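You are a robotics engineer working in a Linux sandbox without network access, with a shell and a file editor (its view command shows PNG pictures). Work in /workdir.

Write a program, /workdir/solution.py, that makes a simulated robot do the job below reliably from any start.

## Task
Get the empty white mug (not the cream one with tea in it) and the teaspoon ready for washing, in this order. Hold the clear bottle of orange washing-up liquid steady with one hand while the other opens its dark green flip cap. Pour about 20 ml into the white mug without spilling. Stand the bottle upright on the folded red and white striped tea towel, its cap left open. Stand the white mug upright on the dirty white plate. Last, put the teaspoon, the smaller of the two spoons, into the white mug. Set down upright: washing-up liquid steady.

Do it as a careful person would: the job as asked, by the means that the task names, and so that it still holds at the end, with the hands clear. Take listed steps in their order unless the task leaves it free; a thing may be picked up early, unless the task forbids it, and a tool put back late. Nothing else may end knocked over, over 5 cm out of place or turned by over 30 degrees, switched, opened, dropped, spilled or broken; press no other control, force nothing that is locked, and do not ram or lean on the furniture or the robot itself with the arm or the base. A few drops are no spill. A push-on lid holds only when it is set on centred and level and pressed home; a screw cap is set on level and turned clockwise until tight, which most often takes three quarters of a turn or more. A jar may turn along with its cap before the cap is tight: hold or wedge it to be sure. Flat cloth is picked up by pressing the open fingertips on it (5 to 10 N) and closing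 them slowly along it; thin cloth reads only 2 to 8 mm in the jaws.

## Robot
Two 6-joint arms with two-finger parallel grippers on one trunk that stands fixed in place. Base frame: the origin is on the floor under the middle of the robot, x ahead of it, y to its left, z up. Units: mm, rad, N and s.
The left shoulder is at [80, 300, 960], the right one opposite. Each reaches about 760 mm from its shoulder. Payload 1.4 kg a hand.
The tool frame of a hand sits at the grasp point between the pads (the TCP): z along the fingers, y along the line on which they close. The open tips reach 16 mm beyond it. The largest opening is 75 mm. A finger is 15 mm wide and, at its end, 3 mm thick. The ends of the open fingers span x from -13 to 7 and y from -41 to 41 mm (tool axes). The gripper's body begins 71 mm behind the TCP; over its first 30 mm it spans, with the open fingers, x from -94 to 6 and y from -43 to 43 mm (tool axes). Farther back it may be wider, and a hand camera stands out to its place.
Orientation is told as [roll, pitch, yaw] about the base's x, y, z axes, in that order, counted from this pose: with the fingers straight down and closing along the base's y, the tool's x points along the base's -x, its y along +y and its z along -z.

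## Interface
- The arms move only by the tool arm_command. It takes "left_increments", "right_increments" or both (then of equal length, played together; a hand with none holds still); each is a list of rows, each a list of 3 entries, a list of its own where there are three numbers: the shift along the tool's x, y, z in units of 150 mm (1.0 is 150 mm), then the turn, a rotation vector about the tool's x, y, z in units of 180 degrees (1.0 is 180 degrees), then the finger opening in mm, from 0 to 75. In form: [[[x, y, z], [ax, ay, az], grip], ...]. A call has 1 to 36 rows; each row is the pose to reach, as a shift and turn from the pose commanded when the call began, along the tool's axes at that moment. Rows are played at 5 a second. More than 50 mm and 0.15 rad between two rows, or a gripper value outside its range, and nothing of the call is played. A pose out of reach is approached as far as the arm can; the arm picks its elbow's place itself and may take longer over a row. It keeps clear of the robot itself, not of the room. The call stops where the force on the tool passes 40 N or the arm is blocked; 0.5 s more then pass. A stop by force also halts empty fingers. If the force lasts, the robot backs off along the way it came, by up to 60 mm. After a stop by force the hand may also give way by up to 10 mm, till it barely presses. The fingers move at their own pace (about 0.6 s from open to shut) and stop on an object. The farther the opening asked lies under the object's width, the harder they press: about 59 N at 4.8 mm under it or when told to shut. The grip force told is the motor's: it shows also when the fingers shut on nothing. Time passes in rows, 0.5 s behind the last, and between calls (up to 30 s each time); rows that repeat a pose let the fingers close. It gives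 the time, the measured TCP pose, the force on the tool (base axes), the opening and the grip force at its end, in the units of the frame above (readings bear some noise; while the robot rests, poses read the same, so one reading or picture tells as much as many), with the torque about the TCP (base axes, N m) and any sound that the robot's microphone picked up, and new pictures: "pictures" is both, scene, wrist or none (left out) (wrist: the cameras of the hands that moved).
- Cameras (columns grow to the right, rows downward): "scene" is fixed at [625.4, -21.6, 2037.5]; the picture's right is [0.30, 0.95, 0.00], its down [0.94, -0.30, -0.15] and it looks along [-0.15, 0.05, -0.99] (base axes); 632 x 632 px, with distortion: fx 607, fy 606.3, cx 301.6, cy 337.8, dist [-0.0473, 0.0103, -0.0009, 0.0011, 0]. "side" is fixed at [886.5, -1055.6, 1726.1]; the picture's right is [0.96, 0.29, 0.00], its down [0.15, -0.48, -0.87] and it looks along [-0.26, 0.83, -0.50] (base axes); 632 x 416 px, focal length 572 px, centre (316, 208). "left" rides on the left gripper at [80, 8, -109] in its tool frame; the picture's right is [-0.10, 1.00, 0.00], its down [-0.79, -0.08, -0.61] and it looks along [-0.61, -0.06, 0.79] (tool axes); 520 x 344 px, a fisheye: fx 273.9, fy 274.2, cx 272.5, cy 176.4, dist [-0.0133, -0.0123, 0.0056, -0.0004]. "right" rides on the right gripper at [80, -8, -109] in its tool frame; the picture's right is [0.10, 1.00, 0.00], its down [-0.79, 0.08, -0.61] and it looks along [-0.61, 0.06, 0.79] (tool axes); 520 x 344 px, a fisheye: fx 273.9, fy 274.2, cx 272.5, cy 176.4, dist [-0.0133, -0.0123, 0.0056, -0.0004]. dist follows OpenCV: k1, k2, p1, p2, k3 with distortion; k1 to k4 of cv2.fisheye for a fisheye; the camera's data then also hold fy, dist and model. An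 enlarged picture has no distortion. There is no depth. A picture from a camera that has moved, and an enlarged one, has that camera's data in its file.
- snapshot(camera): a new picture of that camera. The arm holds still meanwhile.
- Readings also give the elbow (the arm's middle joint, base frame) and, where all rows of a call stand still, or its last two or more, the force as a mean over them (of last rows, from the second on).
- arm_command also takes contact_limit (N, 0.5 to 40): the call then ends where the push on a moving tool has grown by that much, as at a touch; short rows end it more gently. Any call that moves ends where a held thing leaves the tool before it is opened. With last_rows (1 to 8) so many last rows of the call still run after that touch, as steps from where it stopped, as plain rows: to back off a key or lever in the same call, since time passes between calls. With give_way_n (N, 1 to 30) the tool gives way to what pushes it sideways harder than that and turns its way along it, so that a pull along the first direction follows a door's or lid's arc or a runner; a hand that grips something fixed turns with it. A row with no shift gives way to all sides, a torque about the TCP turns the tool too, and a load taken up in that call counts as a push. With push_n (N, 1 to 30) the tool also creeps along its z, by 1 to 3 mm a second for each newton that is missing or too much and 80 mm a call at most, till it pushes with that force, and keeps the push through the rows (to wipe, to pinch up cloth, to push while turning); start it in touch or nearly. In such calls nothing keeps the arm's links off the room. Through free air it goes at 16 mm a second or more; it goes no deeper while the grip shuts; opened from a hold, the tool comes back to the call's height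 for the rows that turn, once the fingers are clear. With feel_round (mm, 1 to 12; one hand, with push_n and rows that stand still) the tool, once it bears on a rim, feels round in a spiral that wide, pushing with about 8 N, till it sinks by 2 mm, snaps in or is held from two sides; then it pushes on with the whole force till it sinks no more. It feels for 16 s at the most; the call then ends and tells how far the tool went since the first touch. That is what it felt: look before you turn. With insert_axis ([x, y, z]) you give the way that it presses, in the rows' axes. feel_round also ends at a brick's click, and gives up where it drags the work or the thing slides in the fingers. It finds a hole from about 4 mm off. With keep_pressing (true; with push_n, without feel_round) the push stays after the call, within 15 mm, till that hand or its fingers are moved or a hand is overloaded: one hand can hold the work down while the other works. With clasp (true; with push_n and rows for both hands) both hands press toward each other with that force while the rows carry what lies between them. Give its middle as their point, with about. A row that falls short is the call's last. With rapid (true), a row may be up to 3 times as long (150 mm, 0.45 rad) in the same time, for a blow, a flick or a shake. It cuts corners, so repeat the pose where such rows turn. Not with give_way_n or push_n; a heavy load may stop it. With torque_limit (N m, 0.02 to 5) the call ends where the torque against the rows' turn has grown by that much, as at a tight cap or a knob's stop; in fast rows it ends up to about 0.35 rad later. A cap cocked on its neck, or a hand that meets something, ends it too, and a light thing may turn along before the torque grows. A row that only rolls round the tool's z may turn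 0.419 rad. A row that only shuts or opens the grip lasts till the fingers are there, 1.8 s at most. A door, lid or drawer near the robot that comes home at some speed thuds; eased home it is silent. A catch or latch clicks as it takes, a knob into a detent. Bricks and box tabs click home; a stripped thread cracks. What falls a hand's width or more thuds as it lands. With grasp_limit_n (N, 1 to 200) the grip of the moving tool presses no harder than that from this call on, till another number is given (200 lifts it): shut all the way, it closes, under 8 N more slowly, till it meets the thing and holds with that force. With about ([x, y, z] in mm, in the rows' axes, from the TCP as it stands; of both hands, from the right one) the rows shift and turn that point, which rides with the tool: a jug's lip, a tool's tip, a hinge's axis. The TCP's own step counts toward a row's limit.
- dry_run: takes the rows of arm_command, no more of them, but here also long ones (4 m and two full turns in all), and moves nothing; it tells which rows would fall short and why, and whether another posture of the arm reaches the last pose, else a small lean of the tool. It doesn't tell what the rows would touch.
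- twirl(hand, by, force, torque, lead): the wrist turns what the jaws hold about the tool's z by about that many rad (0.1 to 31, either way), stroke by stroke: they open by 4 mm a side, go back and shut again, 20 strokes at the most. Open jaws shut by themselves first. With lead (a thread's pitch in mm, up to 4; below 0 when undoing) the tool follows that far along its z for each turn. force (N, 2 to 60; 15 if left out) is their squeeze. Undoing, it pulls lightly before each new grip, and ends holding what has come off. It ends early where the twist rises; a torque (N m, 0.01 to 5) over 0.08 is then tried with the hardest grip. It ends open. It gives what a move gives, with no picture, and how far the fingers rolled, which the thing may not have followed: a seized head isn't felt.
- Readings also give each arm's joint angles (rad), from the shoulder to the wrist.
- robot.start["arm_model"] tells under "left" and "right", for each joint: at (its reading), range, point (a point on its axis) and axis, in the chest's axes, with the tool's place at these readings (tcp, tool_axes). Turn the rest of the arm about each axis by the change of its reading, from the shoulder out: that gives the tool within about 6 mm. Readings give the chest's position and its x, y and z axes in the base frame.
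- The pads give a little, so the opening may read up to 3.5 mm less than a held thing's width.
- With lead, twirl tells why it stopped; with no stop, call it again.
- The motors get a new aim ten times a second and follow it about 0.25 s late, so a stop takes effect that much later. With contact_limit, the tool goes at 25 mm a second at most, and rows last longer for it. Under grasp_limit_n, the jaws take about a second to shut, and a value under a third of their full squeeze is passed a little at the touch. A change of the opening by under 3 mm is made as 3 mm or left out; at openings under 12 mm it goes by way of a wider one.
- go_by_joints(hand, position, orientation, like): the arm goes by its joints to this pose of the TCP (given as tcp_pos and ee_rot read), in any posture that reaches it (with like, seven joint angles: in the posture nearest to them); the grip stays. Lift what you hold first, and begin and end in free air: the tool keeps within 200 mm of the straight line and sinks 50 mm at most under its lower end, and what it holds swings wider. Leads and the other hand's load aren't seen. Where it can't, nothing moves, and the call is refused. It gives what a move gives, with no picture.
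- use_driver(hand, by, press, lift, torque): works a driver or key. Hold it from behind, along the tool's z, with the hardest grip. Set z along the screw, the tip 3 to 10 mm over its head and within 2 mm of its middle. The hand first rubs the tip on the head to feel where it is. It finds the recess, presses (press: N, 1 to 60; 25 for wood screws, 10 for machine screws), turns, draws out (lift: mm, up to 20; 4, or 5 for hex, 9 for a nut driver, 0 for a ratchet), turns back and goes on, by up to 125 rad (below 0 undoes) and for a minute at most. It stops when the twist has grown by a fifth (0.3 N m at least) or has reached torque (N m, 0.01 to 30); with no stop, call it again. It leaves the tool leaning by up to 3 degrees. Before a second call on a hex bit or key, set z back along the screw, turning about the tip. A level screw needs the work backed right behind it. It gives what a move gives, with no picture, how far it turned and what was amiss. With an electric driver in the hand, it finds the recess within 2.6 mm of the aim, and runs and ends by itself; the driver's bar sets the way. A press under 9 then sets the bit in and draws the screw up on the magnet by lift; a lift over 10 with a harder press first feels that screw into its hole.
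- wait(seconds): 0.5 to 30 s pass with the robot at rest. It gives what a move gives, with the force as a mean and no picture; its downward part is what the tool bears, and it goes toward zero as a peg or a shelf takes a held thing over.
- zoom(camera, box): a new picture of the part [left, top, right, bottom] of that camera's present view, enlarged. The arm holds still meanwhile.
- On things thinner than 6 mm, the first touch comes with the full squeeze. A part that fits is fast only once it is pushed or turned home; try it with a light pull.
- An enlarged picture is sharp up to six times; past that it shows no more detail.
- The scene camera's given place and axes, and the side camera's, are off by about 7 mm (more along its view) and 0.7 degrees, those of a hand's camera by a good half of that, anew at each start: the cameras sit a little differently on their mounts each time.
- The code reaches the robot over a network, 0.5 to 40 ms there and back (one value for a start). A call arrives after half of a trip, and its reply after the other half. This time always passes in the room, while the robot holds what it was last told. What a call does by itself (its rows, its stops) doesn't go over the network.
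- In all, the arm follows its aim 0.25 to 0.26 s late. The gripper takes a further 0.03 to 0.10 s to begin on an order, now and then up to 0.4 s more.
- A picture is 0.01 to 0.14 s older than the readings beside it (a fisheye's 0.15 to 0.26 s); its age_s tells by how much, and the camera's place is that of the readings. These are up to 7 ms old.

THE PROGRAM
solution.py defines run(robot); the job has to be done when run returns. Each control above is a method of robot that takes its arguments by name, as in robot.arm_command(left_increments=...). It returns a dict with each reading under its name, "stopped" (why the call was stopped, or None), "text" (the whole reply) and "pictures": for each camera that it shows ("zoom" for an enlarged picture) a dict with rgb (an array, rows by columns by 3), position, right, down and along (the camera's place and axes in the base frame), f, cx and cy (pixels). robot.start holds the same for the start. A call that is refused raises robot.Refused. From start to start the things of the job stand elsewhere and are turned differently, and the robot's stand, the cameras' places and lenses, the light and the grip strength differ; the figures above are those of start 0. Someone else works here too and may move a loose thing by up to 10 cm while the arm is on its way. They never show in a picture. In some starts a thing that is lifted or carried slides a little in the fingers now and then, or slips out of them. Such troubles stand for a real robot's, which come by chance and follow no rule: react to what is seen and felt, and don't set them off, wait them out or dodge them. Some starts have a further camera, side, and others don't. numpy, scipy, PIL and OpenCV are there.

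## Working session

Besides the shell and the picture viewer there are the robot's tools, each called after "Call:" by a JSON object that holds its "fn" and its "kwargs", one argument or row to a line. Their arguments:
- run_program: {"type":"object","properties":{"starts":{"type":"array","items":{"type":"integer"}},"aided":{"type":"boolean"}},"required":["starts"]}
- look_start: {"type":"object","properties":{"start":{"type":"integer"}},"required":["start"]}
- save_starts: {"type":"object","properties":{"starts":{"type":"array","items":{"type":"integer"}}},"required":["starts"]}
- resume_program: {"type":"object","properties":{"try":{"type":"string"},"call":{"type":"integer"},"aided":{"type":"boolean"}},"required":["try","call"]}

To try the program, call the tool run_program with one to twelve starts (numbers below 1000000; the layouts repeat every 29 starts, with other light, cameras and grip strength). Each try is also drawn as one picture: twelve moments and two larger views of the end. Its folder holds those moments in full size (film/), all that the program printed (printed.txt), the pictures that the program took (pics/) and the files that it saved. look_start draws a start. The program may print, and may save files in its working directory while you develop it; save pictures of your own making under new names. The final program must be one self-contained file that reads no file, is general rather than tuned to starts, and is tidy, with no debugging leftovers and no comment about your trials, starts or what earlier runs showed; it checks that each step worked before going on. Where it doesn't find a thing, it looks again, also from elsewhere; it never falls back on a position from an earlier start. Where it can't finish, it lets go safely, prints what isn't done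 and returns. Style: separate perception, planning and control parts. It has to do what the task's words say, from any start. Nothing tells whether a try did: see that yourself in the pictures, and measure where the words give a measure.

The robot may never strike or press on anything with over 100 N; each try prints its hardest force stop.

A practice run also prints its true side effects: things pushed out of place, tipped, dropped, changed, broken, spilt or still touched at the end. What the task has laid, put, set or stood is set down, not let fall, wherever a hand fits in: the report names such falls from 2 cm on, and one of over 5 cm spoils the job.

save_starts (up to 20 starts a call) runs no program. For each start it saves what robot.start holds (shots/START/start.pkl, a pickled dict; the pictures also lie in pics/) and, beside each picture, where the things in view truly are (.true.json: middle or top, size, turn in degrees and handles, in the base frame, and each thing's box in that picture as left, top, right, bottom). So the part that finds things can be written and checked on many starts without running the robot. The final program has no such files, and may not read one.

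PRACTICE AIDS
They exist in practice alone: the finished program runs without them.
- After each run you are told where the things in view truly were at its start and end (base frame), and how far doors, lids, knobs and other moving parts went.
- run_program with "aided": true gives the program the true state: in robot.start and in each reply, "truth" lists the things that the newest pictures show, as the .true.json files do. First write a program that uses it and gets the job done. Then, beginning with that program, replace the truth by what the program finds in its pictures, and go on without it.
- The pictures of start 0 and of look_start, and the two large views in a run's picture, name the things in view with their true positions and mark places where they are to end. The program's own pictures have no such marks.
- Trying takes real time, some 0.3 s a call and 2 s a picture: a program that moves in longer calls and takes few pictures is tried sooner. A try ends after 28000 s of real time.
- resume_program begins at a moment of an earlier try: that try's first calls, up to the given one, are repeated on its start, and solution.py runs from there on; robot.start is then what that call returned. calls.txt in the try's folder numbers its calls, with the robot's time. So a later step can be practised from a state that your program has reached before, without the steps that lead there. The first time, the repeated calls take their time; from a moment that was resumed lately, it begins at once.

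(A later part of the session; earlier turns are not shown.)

```bash
cd /workdir; cat src/30_planning.py
```

```text
# ======================================================================================
# Planning: which hand takes a thing how, where it goes, and by which way
# ======================================================================================

CLUTTER_HEIGHT, LIFT = 105.0, 32.0
LEAST_ROOM, AMPLE_ROOM = 7.0, 30.0
OPENING = {"bottle": 75.0, "mug": 32.0, "spoon": 27.0}
LID_OPENING, LID_LIFT = 60.0, rad(40)
LID_MOVES = ("poised", "pinch", "lifted", "behind", "swept", "withdrawn")
TIP_CORNER = shift(7.0, 0.0, 16.0)
# The height that a hand aims at to look at a thing, and its pitch then.
VIEWS = {"bottle": (135, rad(25)), "mug": (MUG_HEIGHT, rad(58)), "plate": (PLATE_RIM, rad(62)), "spoon": (5, rad(65))}

# Things as obstacles: upright prisms round a line, as (from, to, hollow radius, thickness, bottom, top).
PRISMS = {
    "bottle": [((-19, 0), (19, 0), 0, 23, 0, 182), ((0, 0), (0, 0), 0, 18, 182, 223)],
    "open lid": [((0, 14), (0, 30), 0, 13, 210, 236)],
    "mug": [((0, 0), (0, 0), 37.7, 2, 0, MUG_HEIGHT), ((40, 0), (70, 0), 0, 8, 0, 87)],
    "plate": [((0, 0), (0, 0), 85, 15, 0, PLATE_RIM), ((0, 0), (0, 0), 0, 75, 0, PLATE_WELL)],
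    "towel": [((0, 0), (0, 0), 0, 90, 0, TOWEL_HEIGHT)] + [((-68, y), (68, -y), 0, 17, 0, TOWEL_HEIGHT)
                                                          for y in (-68, 68)],
    "spoon": [((-62, 0), (58, 0), 0, 12, 0, 14)],
}

# Whatever moves is a set of balls (x, y, z, radius).
BALLS = {
    "bottle": np.array([(x, 0, z, 23) for x in (-19, 19) for z in (20, 55, 90, 125, 160)]
                       + [(0, 0, 200, 18), (0, 27, 222, 14)]),
    "mug": np.array([(*point, 15) for z in (14, 48, 81) for point in ring(25, z, 6)]
                    + [(60, 0, 35, 18), (60, 0, 68, 18)]),
    "spoon": np.array([(-66, 0, 3, 4), (-40, 0, 5, 4), (-15, 0, 9, 4), (10, 0, 12, 4), (44, 0, 12, 13), (64, 0, 10, 6)]),
}
FINGER = np.array([(x, radius, z, radius) for z, radius, xs in
                   ((14, 2, (5, -3)), (0, 3, (4, -14)), (-20, 5.5, (1.5, -15, -30)), (-38, 8, (-1, -25, -48)),
                    (-57, 11, (-4, -30, -56, -83))) for x in xs])
HAND = np.array([(x, y, -81, 10) for x in (-4, -30, -57, -84) for y in (-33, 0, 33)]
                + [(-44, 0, -118, 31), (-44, 0, -166, 42), (-80, 0, -101, 19),
                   (30, 0, -112, 8), (55, 0, -117, 8), (88, 8, -121, 17), (88, -8, -121, 17)])
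LINKS = {1: np.array([(0, 0, z, 44) for z in (150, 205, 264)]),
         2: np.array([(0, 0, z, 42) for z in (55, 110, 160, 205)]),
         3: np.array([(0, 0, 0, 48)]),
         4: np.array([(-40, 0, 0, 38)])}
MAST = np.array([(-30, 0, z, 45) for z in range(950, 1600, 50)], float)


def placed(pose, balls):
    centres = transform(pose, balls[:, :3])
    return np.concatenate([centres, np.broadcast_to(balls[:, 3:], centres.shape[:-1] + (1,))], -1)


def arm_balls(model, joints, opening, load=None):
    """The arm, fingers first, with a load of (name, grasp)."""
    frames = model.frames(joints)
    finger = FINGER + [0, opening / 2, 0, 0]
    parts = [placed(frames[-1], np.vstack([finger, finger * [1, -1, 1, 1], HAND]))]
    parts += [placed(frames[index], balls) for index, balls in LINKS.items()]
    if load is not None:
        parts.append(placed(frames[-1] @ inverse(load[1]), BALLS[load[0]]))
    return np.concatenate(parts, -2)


def prism_distance(sideways, height, bottom, top):
    upward = np.maximum(height - top, bottom - height)
    return np.hypot(np.maximum(sideways, 0), np.maximum(upward, 0)) + np.minimum(np.maximum(sideways, upward), 0)


def ball_distance(balls, others):
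    """The least gap between two sets of balls."""
    a, b = balls[..., :3], others[..., :3]
    squares = (a * a).sum(-1)[..., None] + (b * b).sum(-1)[..., None, :] - 2 * a @ np.swapaxes(b, -1, -2)
    return (np.sqrt(abs(squares)) - balls[..., 3:] - others[..., None, :, 3]).min((-1, -2))


def grasps_of(name):
    """The ways to hold a thing, as tool poses in its frame, and what each costs."""
    if name == "bottle":
        ways = [(turn("z", end) @ shift(-4, 0, height) @ pointing(skew, rad(pitch)),
                 (height - 134) / 80 + pitch / 30 + 2 * abs(skew))
                for end, (height, pitch), skew in
                product((0, np.pi), ((134, 0), (144, 0), (144, 6)), rad([0, -10, 10]))]
        ways += [(turn("z", yaw) @ shift(13 - pitch / 6, 0, COLLAR_FOOT + 5.5) @ pointing(0, rad(pitch))
                  @ inverse(TIP_CORNER), 0.6 + pitch / 100)
                 for yaw, pitch in product(rad(np.arange(0, 360, 15)), (0, 20, 40))]
    elif name == "mug":
        ways = [(turn("z", angle) @ shift(MUG_BORE + 1, side * (62 - pitch) / 3, MUG_HEIGHT - 12 - pitch / 4)
                 @ pointing(side * np.pi / 2, rad(pitch)) @ inverse(TIP_CORNER), (60 - pitch) / 50)
                for angle, side, pitch in product(rad(np.arange(60, 301, 20)), (-1, 1), (30, 40, 50, 60))]
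    else:
        pitches = (45, 55, 64, 72, 80, 88)
        by_handle = [(along, 0, pitch, abs(pitch - 82) / 40) for along, pitch in product((-36, -26), pitches)]
        by_neck = [(4, lean, pitch, abs(pitch - 80) / 100 + (lean / 20) ** 2)
                   for lean, pitch in product((0, -9, 9, -17, 17, -25, 25), pitches)]
        ways = [(shift(along, -lean / 8) @ turn("x", rad(lean)) @ pointing(yaw, rad(pitch)) @ inverse(TIP_CORNER), cost)
                for (along, lean, pitch, cost), yaw in product(by_handle + by_neck, (0, np.pi))]
    return np.array([way[0] for way in ways]), np.array([way[1] for way in ways])


def by_collar(grasp):
    return place_of(grasp)[..., 2] > COLLAR_FOOT


def poised(name, hand):
    """Where the hand waits before it closes in on a thing, and where it withdraws to."""
    back, up = {"bottle": (48, 0), "mug": (0, 48), "spoon": (0, 35), "spoon in mug": (40, 25)}[name]
    return shift(z=up) @ hand @ shift(z=-back)


def lid_moves(bottle, yaw):
    """The hand poses of LID_MOVES, from the yaw given in the bottle's frame: the lid is pinched and
    lifted, and then swept over with one finger."""
    aim = pointing(yaw, rad(6))
    reach = 9 + 5 * np.maximum(-np.sin(yaw), 0)
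    pinch = shift(reach * np.cos(yaw), reach * np.sin(yaw) - 1.6, COLLAR_TOP + 3.5) @ aim @ inverse(TIP_CORNER)
    finger = shift(-7, np.sign(np.cos(yaw)) * LID_OPENING / 2, -5)
    behind, swept = (shift(0, y, COLLAR_TOP + 14) @ aim @ finger for y in (-22, 40 - 12 * abs(np.sin(yaw))))
    moves = [pinch @ shift(z=-42), pinch, hinged(LID_LIFT) @ pinch, behind, swept,
             shift(z=22) @ swept @ shift(z=-35)]
    return bottle[..., None, :, :] @ np.stack(moves, -3)


def pouring(spot, tilt):
    """The bottle's poses at these tilts, beside a mug at spot; it tips toward the spot's -y."""
    marks = rad([0, 20, 45, 60, 72, 85, 110])
    aside = np.interp(tilt, marks, [135, 95, 48, 26, 20, 20, 21])
    height = np.interp(tilt, marks, [COLLAR_TOP + LIFT + 5, 242, 200, 162, 134, 124, 121])
    return spot[..., None, :, :] @ shift(0, aside, height) @ turn("x", tilt) @ shift(z=-COLLAR_TOP)


def spoon_in_mug(mug, toward, lean, spin, height):
    """The spoon's poses over the mug and in it, its tip that high over the floor and leaning toward a yaw."""
    hanging = turn("y", np.pi / 2 - lean) @ turn("x", spin) @ shift(-SPOON_LENGTH / 2, 0, -10)
    tips = np.stack([shift(0 * lean, 0, MUG_HEIGHT + 22), shift(36 * np.tan(lean), 0, MUG_FLOOR + height)], -3)
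    return (shift(*place_of(mug)) @ turn("z", toward))[..., None, :, :] @ tips @ hanging[..., None, :, :]


@dataclass
class Choice:
    """A way to do something and its merit; -inf where there is none."""
    merit: float = -np.inf
    plan: object = None

    def __bool__(self):
        return bool(self.merit > -np.inf)


def best_of(merits, plans):
    if not len(merits):
        return Choice()
    best = int(np.argmax(merits))
    return Choice(merits[best], plans[best])


class Planner:
    def __init__(self, scene, arms):
        self.scene, self.arms = scene, arms
        self.random = np.random.default_rng(0)

    def other(self, arm):
        return next(other for other in self.arms if other is not arm)

    # --- Room and reach

    def room(self, balls, without=(), floor=0.0):
        """The least gap between balls and the scene. floor is added to their gaps above the worktop."""
        height = balls[..., 2] - WORKTOP
        gaps = [height + floor, prism_distance(look_up(self.scene.clutter, cells(balls)), height, -500, CLUTTER_HEIGHT)]
        for name, pose in self.scene.poses.items():
            if name in without:
                continue
            local = transform(inverse(pose), balls[..., :3])
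            parts = PRISMS[name] + (PRISMS["open lid"] if name == "bottle" and self.scene.lid_angle > 0 else [])
            for start, end, hollow, thickness, bottom, top in parts:
                line, point = np.subtract(end, start), local[..., :2] - start
                nearest = (point @ line / (line @ line + 1e-9)).clip(0, 1)[..., None] * line
                sideways = abs(length(point - nearest) - hollow) - thickness
                gaps.append(prism_distance(sideways, local[..., 2], bottom or -500, top))
        return (np.min(gaps, 0) - balls[..., 3]).min(-1)

    def rate(self, arm, poses, opening, without, load=None, beside=None, least_slack=0.04, touching=False):
        """The merit of each run of hand poses [n, k, 4, 4], by its room and its slack to the joints' limits."""
        joints, slack = arm.model.solve(poses)
        merits, slack = np.full(len(poses), -np.inf), slack.min(-1) - least_slack
        for batch in np.array_split(np.flatnonzero(slack > 0), 1 + (slack > 0).sum() // 200):
            if not len(batch):
                continue
            balls = arm_balls(arm.model, joints[batch], opening, load)
            floor = touching * AMPLE_ROOM * (np.arange(balls.shape[-2]) < 2 * len(FINGER))
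            room = self.room(balls, without, floor)
            if beside is not None:
                room = np.minimum(room, ball_distance(balls, beside[batch, None]))
            room = room.min(-1)
            merit = np.sqrt(room.clip(0, AMPLE_ROOM) / AMPLE_ROOM) * 2 + np.sqrt(slack[batch].clip(0, 0.3) / 0.3)
            merits[batch] = np.where(room > LEAST_ROOM, merit, -np.inf)
        return merits

    def rate_hold(self, arm, name, hands, without=(), **options):
        """The merit of taking or leaving a standing thing with these hand poses."""
        poses = np.stack([hands, poised(name, hands), shift(z=LIFT) @ hands], 1)
        return self.rate(arm, poses, OPENING[name], (name, *without), touching=name == "spoon", **options)

    def free_spots(self, name, count, arms):
        """Poses within these arms' range in which a thing can stand on bare worktop that has been seen."""
        random = np.random.default_rng(0)
        places = GRID[::3, ::3][self.scene.bare[::3, ::3] > 15]
        places = places[np.all([length(places - arm.model.origin[:2]) < 730 for arm in arms], 0)]
        if not len(places):
            return np.zeros((0, 4, 4))
        spots = standing(*random.choice(places, count).T, random.uniform(-np.pi, np.pi, count))
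        footprint = placed(spots, BALLS[name] * [1, 1, 0, 1])
        on_top = (look_up(self.scene.bare, cells(footprint)) - footprint[..., 3]).min(-1)
        return spots[(on_top > 18) & (self.room(footprint, (name,), floor=500) > 20)]

    def travel(self, name, spots):
        """The cost of moving a thing to each spot."""
        here = self.scene.poses[name]
        return length(place_of(spots) - place_of(here)) / 600 + abs(wrap(yaw_of(spots) - yaw_of(here))) / 8

    # --- Tasks: each tells how well an arm can do it with a given grasp

    def opening(self, arm, grasp):
        """Where the bottle is to stand while the other hand opens it, and that hand's yaw in the bottle's frame."""
        if by_collar(grasp):
            return Choice()
        stations = np.concatenate([self.scene.poses["bottle"][None], self.free_spots("bottle", 5000, self.arms)])
        holding = self.rate_hold(arm, "bottle", stations @ grasp) - self.travel("bottle", stations)
        holding[0] += 0.3
        stations, holding = stations[holding > -np.inf], holding[holding > -np.inf]
        skews = rad(np.arange(-40, 41, 10))
        station, skew = (index.ravel() for index in np.indices((len(stations), len(skews))))
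        yaws = (np.pi if grasp[0, 2] > 0 else 0) + skews[skew]
        holder = arm_balls(arm.model, arm.model.solve(stations @ grasp)[0], BOTTLE_THICKNESS)
        merits = self.rate(self.other(arm), lid_moves(stations[station], yaws), LID_OPENING, ("bottle",),
                           beside=holder[station])
        merits = (merits + holding[station]) / 2 - skews[skew] ** 2
        return best_of(merits, list(zip(stations[station], yaws)))

    def pour(self, arm, grasp):
        """How the frame of pouring() is to be turned about the mug."""
        if by_collar(grasp):
            return Choice()
        spots = self.scene.poses["mug"] @ turn("z", rad(np.arange(0, 360, 6)))
        hands = pouring(spots, rad([0, 20, 45, 60, 72, 85, 106])) @ grasp
        merits = self.rate(arm, hands, BOTTLE_THICKNESS, ("bottle",), load=("bottle", grasp))
        return best_of(merits - self.travel("bottle", hands[:, 0] @ inverse(grasp)) / 2, spots)

    def standing_on(self, name, support):
        return lambda arm, grasp: self.stand(arm, grasp, name, support)

    def stand(self, arm, grasp, name, support):
        """Where the bottle is to stand on the towel, or the mug on the plate."""
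        centre = self.scene.poses[support]
        shorts = np.arange(0, 43, 3) if support == "towel" else np.array([0, 8])
        short, yaw = (grid.ravel() for grid in np.meshgrid(shorts, rad(np.arange(0, 360, 4))))
        inward = arm.model.origin[:2] - place_of(centre)[:2]
        spots = standing(*(place_of(centre)[:2] + short[:, None] * inward / length(inward)).T, yaw,
                         WORKTOP + SUPPORT_HEIGHT[support])
        merits = self.rate_hold(arm, name, spots @ grasp, least_slack=0.0 if support == "towel" else 0.04)
        return best_of(merits - short / 40 - (short / 28) ** 4 - self.travel(name, spots) / 2, spots)

    def insert(self, arm, grasp):
        """How the spoon goes into the mug: the arguments of spoon_in_mug()."""
        leanings = [(0, 0)] + list(product(rad(np.arange(0, 360, 45)), rad([10, 20])))
        ways = np.array([(*leaning, spin, height) for leaning, spin, height in
                         product(leanings, rad(np.arange(0, 360, 15)), (1.0, 12.0))])
        over, inside = np.moveaxis(spoon_in_mug(self.scene.poses["mug"], *ways.T) @ grasp, 1, 0)
        poses = np.stack([over, inside, poised("spoon in mug", inside)], 1)
        return best_of(self.rate(arm, poses, OPENING["spoon"], ("spoon",)) - 3 * ways[:, 1] ** 2 - ways[:, 3] / 30, ways)

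    # --- Choosing hand and grasp

    def next_hold(self, name, task, then=None):
        """How to take a thing for a task, and if possible for the task then as well: (arm, grasp, None), or
        (arm, grasp, spot) where it is first to be put down at spot and taken anew."""
        def worth(arm, grasp):
            merit = task(arm, grasp).merit
            return merit - 1.5 * (then is not None and merit > -np.inf and then(arm, grasp).merit < 0.3)

        def ranked(holds):
            return sorted((hold for hold in holds if hold[2] > -np.inf), key=lambda hold: -hold[2])

        grasps, costs = grasps_of(name)
        usable = ~by_collar(grasps) | (self.scene.lid_angle == 0)
        grasps, costs = grasps[usable], costs[usable]
        takes = [(arm, arm.grasp, 0.0) for arm in self.arms if arm.held == name] or ranked(
            (arm, grasp, merit) for arm in self.arms
            for grasp, merit in zip(grasps, self.rate_hold(arm, name, self.scene.poses[name] @ grasps) - costs))
        if not takes:
            raise Trouble(f"no hand can take the {name} where it is")
        worths = [worth(arm, grasp) for arm, grasp, _ in takes]
        best = np.argmax(np.add(worths, [merit for _, _, merit in takes]))
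        if worths[best] < 1.0:
            uses = ranked((arm, grasp, worth(arm, grasp) - cost) for arm in self.arms
                          for grasp, cost in zip(grasps, costs))
            uses = [use for use in uses if use[2] > worths[best] + 0.6]
            relay = self.relay(name, takes[:30], uses[:16], 1500) or self.relay(name, takes, uses[:60], 6000)
            if relay:
                return relay.plan
        if worths[best] == -np.inf:
            raise Trouble(f"no hold on the {name} would serve")
        return *takes[best][:2], None

    def relay(self, name, takes, uses, count):
        """The best spot to put a thing with one of the holds takes, so that one of the holds uses can be had."""
        best = Choice()
        for pair in product(self.arms, repeat=2):
            spots = self.free_spots(name, count, pair)
            first, second = ([hold for hold in holds if hold[0] is arm] for holds, arm in zip((takes, uses), pair))
            if first and second and len(spots):
                leaving, retaking = (np.array([self.rate_hold(arm, name, spots @ grasp, least_slack=0.08) + merit
                                               for arm, grasp, merit in holds]) for holds in (first, second))
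                choice = best_of(leaving.max(0) + retaking.max(0) - self.travel(name, spots),
                                 [(*first[take][:2], spot) for take, spot in zip(leaving.argmax(0), spots)])
                best = max(best, choice, key=lambda entry: entry.merit)
        return best

    def rest(self, arm):
        """Where the held thing can be put down."""
        spots = self.free_spots(arm.held, 6000, [arm])
        choice = best_of(self.rate_hold(arm, arm.held, spots @ arm.grasp) - 2 * self.travel(arm.held, spots), spots)
        if not choice:
            raise Trouble(f"there is no place to put the {arm.held} down")
        return choice.plan

    @staticmethod
    def retreat(arm):
        """Where an empty hand goes to come away from what it was at: up if it points down, else back."""
        steps = [(50, 0), (35, 0), (35, 25), (15, 45)] if arm.pose[2, 2] < -0.35 else [(12, 50), (0, 45), (25, 25)]
        poses = [shift(z=up) @ arm.pose @ shift(z=-back) for up, back in steps]
        return next((pose for pose in poses if arm.model.solve(straight(arm.pose, pose))[1].min() > -0.08), arm.pose)

    def viewpoint(self, arm, name, then):
        """Joint angles from which the hand's camera sees a thing from a safe distance, near the hand pose then."""
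        height, best_pitch = VIEWS[name]
        yaw, pitch, distance = np.array(list(product(rad(np.arange(-180, 180, 10)), rad(np.arange(-20, 21, 10)),
                                                     (110, 150, 200, 260, 330)))).T
        hands = shift(*transform(self.scene.poses[name], height * UP)) @ pointing(yaw, best_pitch + pitch)
        joints, slack = arm.model.solve(hands @ shift(z=-distance))
        joints, costs = joints[slack > 0.05], (4 * abs(pitch) + distance / 150)[slack > 0.05]
        if not len(joints):
            return Choice()
        costs += length(joints - arm.model.solve(then)[0]) - self.clearance(arm, joints).clip(max=55) / 10
        return best_of(-costs, joints)

    # --- Ways

    def clearance(self, arm, joints):
        """The gap between the arm, with what it holds, and everything else."""
        other = self.other(arm)
        balls = arm_balls(arm.model, joints, arm.gap, (arm.held, arm.grasp) if arm.held else None)
        robot = np.vstack([arm_balls(other.model, other.joints, other.gap), MAST])
        return np.minimum(self.room(balls, (arm.held,)), ball_distance(balls, robot))

    def free_way(self, arm, goal):
        """A joint path through free air."""
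        start = arm.joints
        between = start + self.random.uniform(0, 1, (120, 1)) * (goal - start)
        raised = arm.model.solve(shift(*self.random.uniform((-120, -60, 20), (20, 60, 200), (120, 3)).T)
                                 @ arm.model.pose(between))[0]
        vias = np.vstack([raised, between + self.random.normal(0, 0.35, (120, 6)), [PARKED]])
        vias = vias[((vias > arm.model.LIMITS[0] + 0.1) & (vias < arm.model.LIMITS[1] - 0.1)).all(-1)]
        return self._way(arm, start, goal, vias, (500, 450, 350, 220, 170, 110), 45,
                         lambda joints: (joints, np.ones(len(joints))))

    def carrying_way(self, arm, start, goal):
        """A joint path that takes the held thing, upright and low, from one raised pose to another."""
        ahead = np.arctan2(arm.grasp[1, 2], arm.grasp[0, 2])
        start, goal = (np.array([*place_of(pose), wrap(yaw_of(pose) + ahead)]) for pose in (start, goal))
        vias = start + self.random.uniform(0, 1, (300, 1)) * (goal - start)
        vias += self.random.normal(0, 1, (300, 4)) * (90, 90, 0, 0.5)
        vias[:, 2] += self.random.choice([0, 0, 15, 25], 300)
        vias = np.vstack([[end + [0, 0, rise, 0] for end in (start, goal) for rise in (25, 95, 130)], vias])

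        def solve(states):
            return arm.model.solve(standing(*states[:, :2].T, states[:, 3] - ahead, states[:, 2]) @ arm.grasp)
        return self._way(arm, start, goal, vias, (1, 1, 3, 150), 24, solve)

    def _way(self, arm, start, goal, vias, weights, wanted, solve):
        """The shortest chain of straight legs that keeps the wanted gap, or less where the ends have less."""
        def gaps(states):
            joints, slack = solve(states)
            return np.where(slack > -0.03, self.clearance(arm, joints), -np.inf)

        def leg(a, b):
            return np.linspace(a, b, 2 + int(length((b - a) * weights) / 12))

        ends, via_gaps = gaps(np.array([start, goal])), gaps(vias)
        for gap, growth in ((wanted, 0.25), (wanted * 0.6, 0.08), (LEAST_ROOM, 0.0)):
            def blocked(states):
                near_ends = (ends - 3 + growth * length((states[:, None] - [start, goal]) * weights)).min(-1)
                return gaps(states) < np.minimum(gap, near_ends)

            nodes = np.vstack([start, goal, vias[via_gaps > gap][:50]])
            costs, clear = length((nodes[:, None] - nodes) * weights) + 30, set()
            while True:
                before = dijkstra(costs, indices=1, return_predecessors=True)[1]
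                chain = [0]
                while before[chain[-1]] >= 0:
                    chain.append(before[chain[-1]])
                legs = list(zip(chain, chain[1:]))
                if not legs:
                    break
                if clear.issuperset(legs):
                    return solve(np.vstack([leg(nodes[a], nodes[b]) for a, b in legs]))[0]
                for a, b in set(legs) - clear:
                    if blocked(leg(nodes[a], nodes[b])).any():
                        costs[a, b] = costs[b, a] = 0
                    else:
                        clear.add((a, b))
        raise Trouble(f"the {arm.side} arm finds no clear way")
```

```bash
cd /workdir; cat dev/harness.py; cat dev/show.py; cat dev/p1.py; cat ed.py; cat mk.sh; ls dev; cat dev/pt.sh
```

```text
# ---- harness
import pickle,time,traceback
np.set_printoptions(precision=1,suppress=True,linewidth=200)
LOUD=0; LOG=[]; TRUTH={}
def truth_of(reply):
    for t in reply.get('truth') or []:
        k={'washing-up liquid bottle':'bottle','folded tea towel':'towel','side plate':'plate','teaspoon':'spoon','flip lid':'lid'}.get(t['name'],t['name'])
        if k=='mug' and ('tea' in str(t) or t.get('_skip')): continue
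        if k=='mug':
            if any(u is not t and u['name']=='mug' and reply['truth'].index(u)<reply['truth'].index(t) for u in reply['truth']): continue
            if 'mug' in TRUTH and length(np.subtract(t['centre'],TRUTH['mug']['centre']))>250 and length(np.subtract(t['centre'],TRUTH['plate']['centre']))>120: continue
        TRUTH[k]=t
_call=Link.call
def call(self,control,**kw):
    r=_call(self,control,**kw); truth_of(r); call.n+=1; call.t=self.readings['t']; return r
call.n=0; call.t=0; Link.call=call
TR=open('trace.txt','w')
_send=Arm._send
def send(self,moves,**o):
    aim=self.nominal.pose(moves[-1]); aj=moves[-1]; import sys; f=sys._getframe(1); names=[]
    while f and len(names)<7: names.append(f.f_code.co_name); f=f.f_back
    try: _send(self,moves,**o)
    finally:
        R=self.link.readings; p=self.nominal.pose(self.joints)
        print(call.n,'%.1f'%call.t,self.side[0],len(moves),'<'.join(n for n in names if n not in('new','play','follow','trace','lift_','sv')),'at',place_of(p),hd(p),'lag',place_of(aim-p),np.degrees(aj-self.joints),'q',np.degrees(self.joints).astype(int),'w %.1f'%self.weight,'b',np.degrees(self.bias),'F',np.array(R[self.side+'_force']),'gap',self.gap,R['stopped'] or '',T(self.held) if self.held else '',file=TR,flush=True)
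Arm._send=send
def say(*a): print('[%d %.0fs]'%(call.n,call.t),*a)
_fit=View.fit
def fit(self,outline,pose,*a,**k):
    s=_fit(self,outline,pose,*a,**k); fit.last=dict(picture=self.picture,camera=self.camera,outline=outline,pose=pose,args=a,found=s.pose,score=s.score,twist=s.twist); return s
View.fit=fit
_sight=Eyes.sight
def sight(self,arm,name,*a,**k):
    before=arm.pose
    try: return _sight(self,arm,name,*a,**k)
    finally:
        L=dict(fit.last,name=name,side=arm.side,call=call.n,hand=before,lid=self.scene.lid_angle); LOG.append(L); t=L['twist']
        if L['score']<.4 or learn.chi>12 or LOUD: say('sight',arm.side,name,'%.2f'%L['score'],t[:3],np.degrees(t[3:]),'sd',np.sqrt(L['args'][0].diagonal()[:3]),'chi %.0f'%learn.chi)
Eyes.sight=sight
def dump(): pickle.dump(LOG,open('log.pkl','wb'))
_learn=Calibration.learn
def learn(self,model,joints,s,*a,**k):
    S=self.doubt(model,joints,s.centre); learn.chi=s.twist@np.linalg.solve(np.eye(6)+s.information@S,s.information)@s.twist
    return _learn(self,model,joints,s,*a,**k)
learn.chi=-1; Calibration.learn=learn
def T(name):
    t=TRUTH.get(name,{}); return '%s@%s y%s t%s'%(name,np.array(t.get('centre',[])).astype(int),t.get('yaw'),t.get('tilt'))
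def desc(p): return '(%d,%d,%d,%d)'%(*place_of(p),np.degrees(yaw_of(p)))
def hd(p): return 'y%d p%d'%(np.degrees(np.arctan2(p[1,2],p[0,2])),np.degrees(np.arcsin(-p[2,2])))
def wrapm(cls,name,after):
    old=getattr(cls,name)
    def new(self,*a,**k):
        r=old(self,*a,**k); after(self,r,*a,**k); return r
    setattr(cls,name,new)
_T=Trouble.__init__
def ti(self,*a): _T(self,*a); say('TROUBLE',*a)
Trouble.__init__=ti
wrapm(Job,'grip',lambda j,r,arm,name,g:say('gripped',arm.side,name,'NECK'*bool(by_collar(g)),hd(arm.pose),'gap',arm.gap,'miss',place_of(inverse(j.scene.poses[name]@g)@arm.pose)))
wrapm(Job,'set_down',lambda j,r,arm,spot,*a:say('set',arm.held,desc(spot),'miss',place_of(arm.pose@inverse(arm.grasp))-place_of(spot)))
LASTN={}
def noted(e,r,name,s):
    o=LASTN.get(name); LASTN[name]=s.pose
    if r and o is not None and length(place_of(o-s.pose))<4 and s.lid in (None,0): return
    if r and o is not None and length(place_of(o-s.pose))<4 and LASTN.get('lid')==s.lid: return
    if s.lid is not None: LASTN['lid']=s.lid
    say('note' if r else 'NOTSEEN',name,desc(s.pose),'%.2f'%s.score,'' if s.lid is None else 'lid %d'%np.degrees(s.lid),T(name).split('@')[1] if name in('bottle','mug','spoon') else '')
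wrapm(Eyes,'note',noted)
_mf=mug_floor
def mug_floor(view,mug):
    fl=_mf(view,mug); rim=transform(mug, ring(MUG_RADIUS - 1.6, MUG_HEIGHT)); t=np.median(warmth(view.colours(fl))) - np.median(warmth(view.colours(rim)))
    if abs(t-LASTN.get('tint',9))>.08: say('tint %.2f n%d'%(t,len(fl)))
    LASTN['tint']=t; return fl
def mm(e,r):
    if e.without_spoon: c=r-e.without_spoon[1]; say('mouth change %.3f'%np.mean(abs(c-np.median(c))>.25))
wrapm(Eyes,'mug_mouth',mm)
_cf=Eyes.confirm
def cf(self,name,balls):
    pic=self.picture; keep=[]
    self.picture=lambda c:(keep.append(pic(c)),keep[-1])[1]
    try: _cf(self,name,balls)
    finally:
        del self.picture; view,pose=View(keep[0]),self.scene.poses[name]; o=outline_of(name,view,pose); o=o[unhidden(view,transform(pose,o[:,0]),balls)]
        say('confirm',name,len(o),*(['%.2f/%.2f'%(view.agreement(o,pose,1.5),self.overview.agreement(o,pose,1.5))] if len(o) else []))
Eyes.confirm=cf
_lift=Job.lift
def lift(self,arm):
    was=arm.lifted; _lift(self,arm)
    if not was: say('lifted',arm.held,'w %.1f'%arm.weight,'z',(arm.pose@inverse(arm.grasp))[2,3].round(),'gap',arm.gap)
Job.lift=lift
_wp=Eyes.watch_pouring
def wp(self,arm):
    try: _wp(self,arm)
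    finally: L=dict(fit.last,name='pour',call=call.n); LOG.append(L); say('watch %.2f'%L['score'],L['twist'][:3],np.degrees(L['twist'][3:]))
Eyes.watch_pouring=wp
wrapm(Arm,'fingers',lambda a,r,o,*x,**k:o==0 and 20<a.gap<31 and say('shut',a.gap))
_sv=Job.survey
def sv(self,*a,**k):
    r=_sv(self,*a,**k)
    if not hasattr(self,'dumped') and 'plate' in TRUTH:
        self.dumped=1; sc=self.scene; pickle.dump((dict(sc.poses),sc.clutter,sc.bare,np.r_[place_of(sc.poses['plate'])[:2]-TRUTH['plate']['centre'][:2],0]),open('scene.pkl','wb'))
    return r
Job.survey=sv
def run(robot):
    truth_of(robot.start); t0=time.process_time()
    try: j=Job(robot); j.run()
    except SystemExit: pass
    finally: dump(); say('cpu %.0f'%(time.process_time()-t0))
import sys,glob
for f in ('10_head','20_perception'): exec(open(f'src/{f}.py').read())
from sheet import *
def logs(pats):
    out=[]
    for p in pats:
        for f in sorted(glob.glob(f'runs/{p}*/log.pkl')):
            out+=[dict(L,run=f.split('/')[1].replace('_start','/')) for L in pickle.load(open(f,'rb'))]
    return out
def draw(L,found=None,outline=None,text=None,size=316,rad_=None):
    v=View(L['picture'],L['camera']); o=L['outline']; c=transform(L['pose'],o.mean((0,1))); h=rad_ or min(v.size[1]/2,max(30*v.scale(c),0.8*np.ptp(v.project(transform(L['pose'],o[:,0])),axis=0).max()))
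    u=v.project(c); k=size/(2*h); M=np.array([[k,0,size/2-k*u[0]],[0,k,size/2-k*u[1]]]); im=cv2.warpAffine(L['picture']['rgb'],M,(size,size),flags=cv2.INTER_CUBIC); im=np.uint8(255*(im/255.)**.7)
    for P,oo,col in ((L['pose'],o,(255,0,255)),(L['found'] if found is None else found,o if outline is None else outline,(0,255,0))):
        for p in v.project(transform(P,oo[::2,0])): cv2.circle(im,tuple(np.int32(M@[*p,1]+.5)),1,col,-1)
    return lab(im,text or '%s c%d %.2f'%(L['run'],L['call'],L['score']))
if __name__=='__main__':
    Ls=[L for L in logs(sys.argv[2:]) if sys.argv[1] in ('all',L['name'])]
    sheet([draw(L) for L in Ls[:20]],5,'view/a.png')
def pic(f):
    import json
    d=json.load(open('runs/'+f+'.json')); d['rgb']=np.ascontiguousarray(cv2.imread('runs/'+f+'.png')[...,::-1])
    for k in ('position','right','down','along'): d[k]=np.array(d[k])
    return d

# pour beside the mug so that the report tells the amount
_pouring=pouring
def pouring(spot,tilt):
    return _pouring(spot@shift(0,112,0),tilt)
Eyes.watch_pouring=lambda s,a:None
_beat=Arm.beat
def beat(self,poses):
    t=call.t; a=np.degrees(np.arccos((self.pose@inverse(self.grasp))[2,2])); _beat(self,poses); say('BEAT rows',len(poses),'dt %.2f'%(self.link.readings['t']-t),'tilt before %.1f after %.1f'%(a,np.degrees(np.arccos((self.pose@inverse(self.grasp))[2,2]))))
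Arm.beat=beat
def level(e):
    arm=[a for a in e.arms if a.held=='bottle'][0]; e.link.call('wait',seconds=1.5); v=e.hand_view(arm); b=arm.pose@inverse(arm.grasp)
    LOG.append(dict(name='level',picture=v.picture,camera=v.camera,pose=b,call=call.n,truth=dict(TRUTH)))
_cf2=Eyes.confirm
def cf2(self,*a): level(self); _cf2(self,*a)
Eyes.confirm=cf2
_pour=Job.pour
def pour(self):
    _pour(self); level(self.eyes); raise SystemExit
Job.pour=pour
def sub(p,*pairs):
    p='/workdir/'+p; s=open(p).read()
    for a,b in zip(pairs[::2],pairs[1::2]):
        assert s.count(a)==1,(s.count(a),a)
        s=s.replace(a,b)
    open(p,'w').write(s)
def between(p,a,b,new):
    p='/workdir/'+p; s=open(p).read(); assert s.count(a)==1,(s.count(a),a); i=s.index(a); j=s.index(b,i+1) if b else len(s)
    open(p,'w').write(s[:i]+new+s[j:])
H,P,L,C,J='src/10_head.py','src/20_perception.py','src/30_planning.py','src/40_control.py','src/50_job.py'
#!/bin/bash
# mk.sh [dev files...]: builds solution.py
cd /workdir; cat src/10_head.py src/20_perception.py src/30_planning.py src/40_control.py src/50_job.py > solution.py
for f in "$@"; do cat dev/$f.py >> solution.py; done; python3 -c "import ast;ast.parse(open('solution.py').read())"
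b1.py
b2.py
c1.py
c2.py
e1.py
e2.py
e3.py
e4.py
e5.py
e6.py
e7.py
e8.py
f1.py
handview.py
harness.py
layouts.py
lib0.py
looks.py
p1.py
pt.sh
s1.py
s2.py
show.py
t_cl.py
t_geo.py
t_map.py
t_mug.py
t_plan.py
t_scene.py
#!/bin/bash
cd /workdir; export PYTHONPATH=$PYTHONPATH:. OMP_NUM_THREADS=1 OPENBLAS_NUM_THREADS=1
echo "$@" | xargs -n 3 -P 2 python3 dev/t_plan.py 2>&1 | sort -n
```

```bash
cd /workdir; cat sheet.py; ls runs | tail -40 | tr '\n' ' '; cat > /tmp/v1.py <<'E'
import cv2,numpy as np,sys
fs=['038_start4/pics/075_zoom','038_start8/pics/178_zoom','038_start8/pics/079_zoom','038_start8/pics/080_zoom','038_start8/pics/086_zoom']
ims=[]
for f in fs:
    im=cv2.imread('runs/'+f+'.png'); print(im.shape); im=cv2.resize(im,(500,500)); im=np.uint8(255*(im/255.)**.7); cv2.putText(im,f,(5,15),0,.5,(0,0,255),1); ims.append(im)
ims.append(ims[0]*0)
cv2.imwrite('view/a.png',np.vstack([np.hstack(ims[:3]),np.hstack(ims[3:])]))
E
python3 /tmp/v1.py
```

```text
import pickle,cv2,numpy as np,sys,json
def load(i): return pickle.load(open(f'shots/{i}/start.pkl','rb'))
def sheet(ims,cols,name):
    h=max(i.shape[0] for i in ims); w=max(i.shape[1] for i in ims)
    rows=(len(ims)+cols-1)//cols
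    S=np.zeros((rows*h,cols*w,3),np.uint8)
    for k,i in enumerate(ims):
        if i.ndim==2: i=np.dstack([i]*3)
        S[k//cols*h:k//cols*h+i.shape[0],k%cols*w:k%cols*w+i.shape[1]]=i
    cv2.imwrite(name,S[...,::-1])
def lab(im,t):
    im=np.ascontiguousarray(im).copy(); cv2.putText(im,str(t),(5,20),0,0.6,(255,255,0),2); return im
029_start13 029_start18 029_start7 030_start13 030_start2 030_start3 030_start7 031_start7 032_start7 033_start7 034_start7 035_start13 035_start17 035_start2 035_start5 036_start13 036_start17 036_start2 036_start5 037_start13 037_start17 037_start2 038_start0 038_start1 038_start4 038_start6 038_start8 038_start9 039_start0 039_start2 039_start3 039_start5 039_start6 039_start9 040_start9 041_start9 042_start9 043_start1 044_start9 045_start5 (632, 632, 3)
(632, 632, 3)
(632, 632, 3)
(632, 632, 3)
(520, 520, 3)
```

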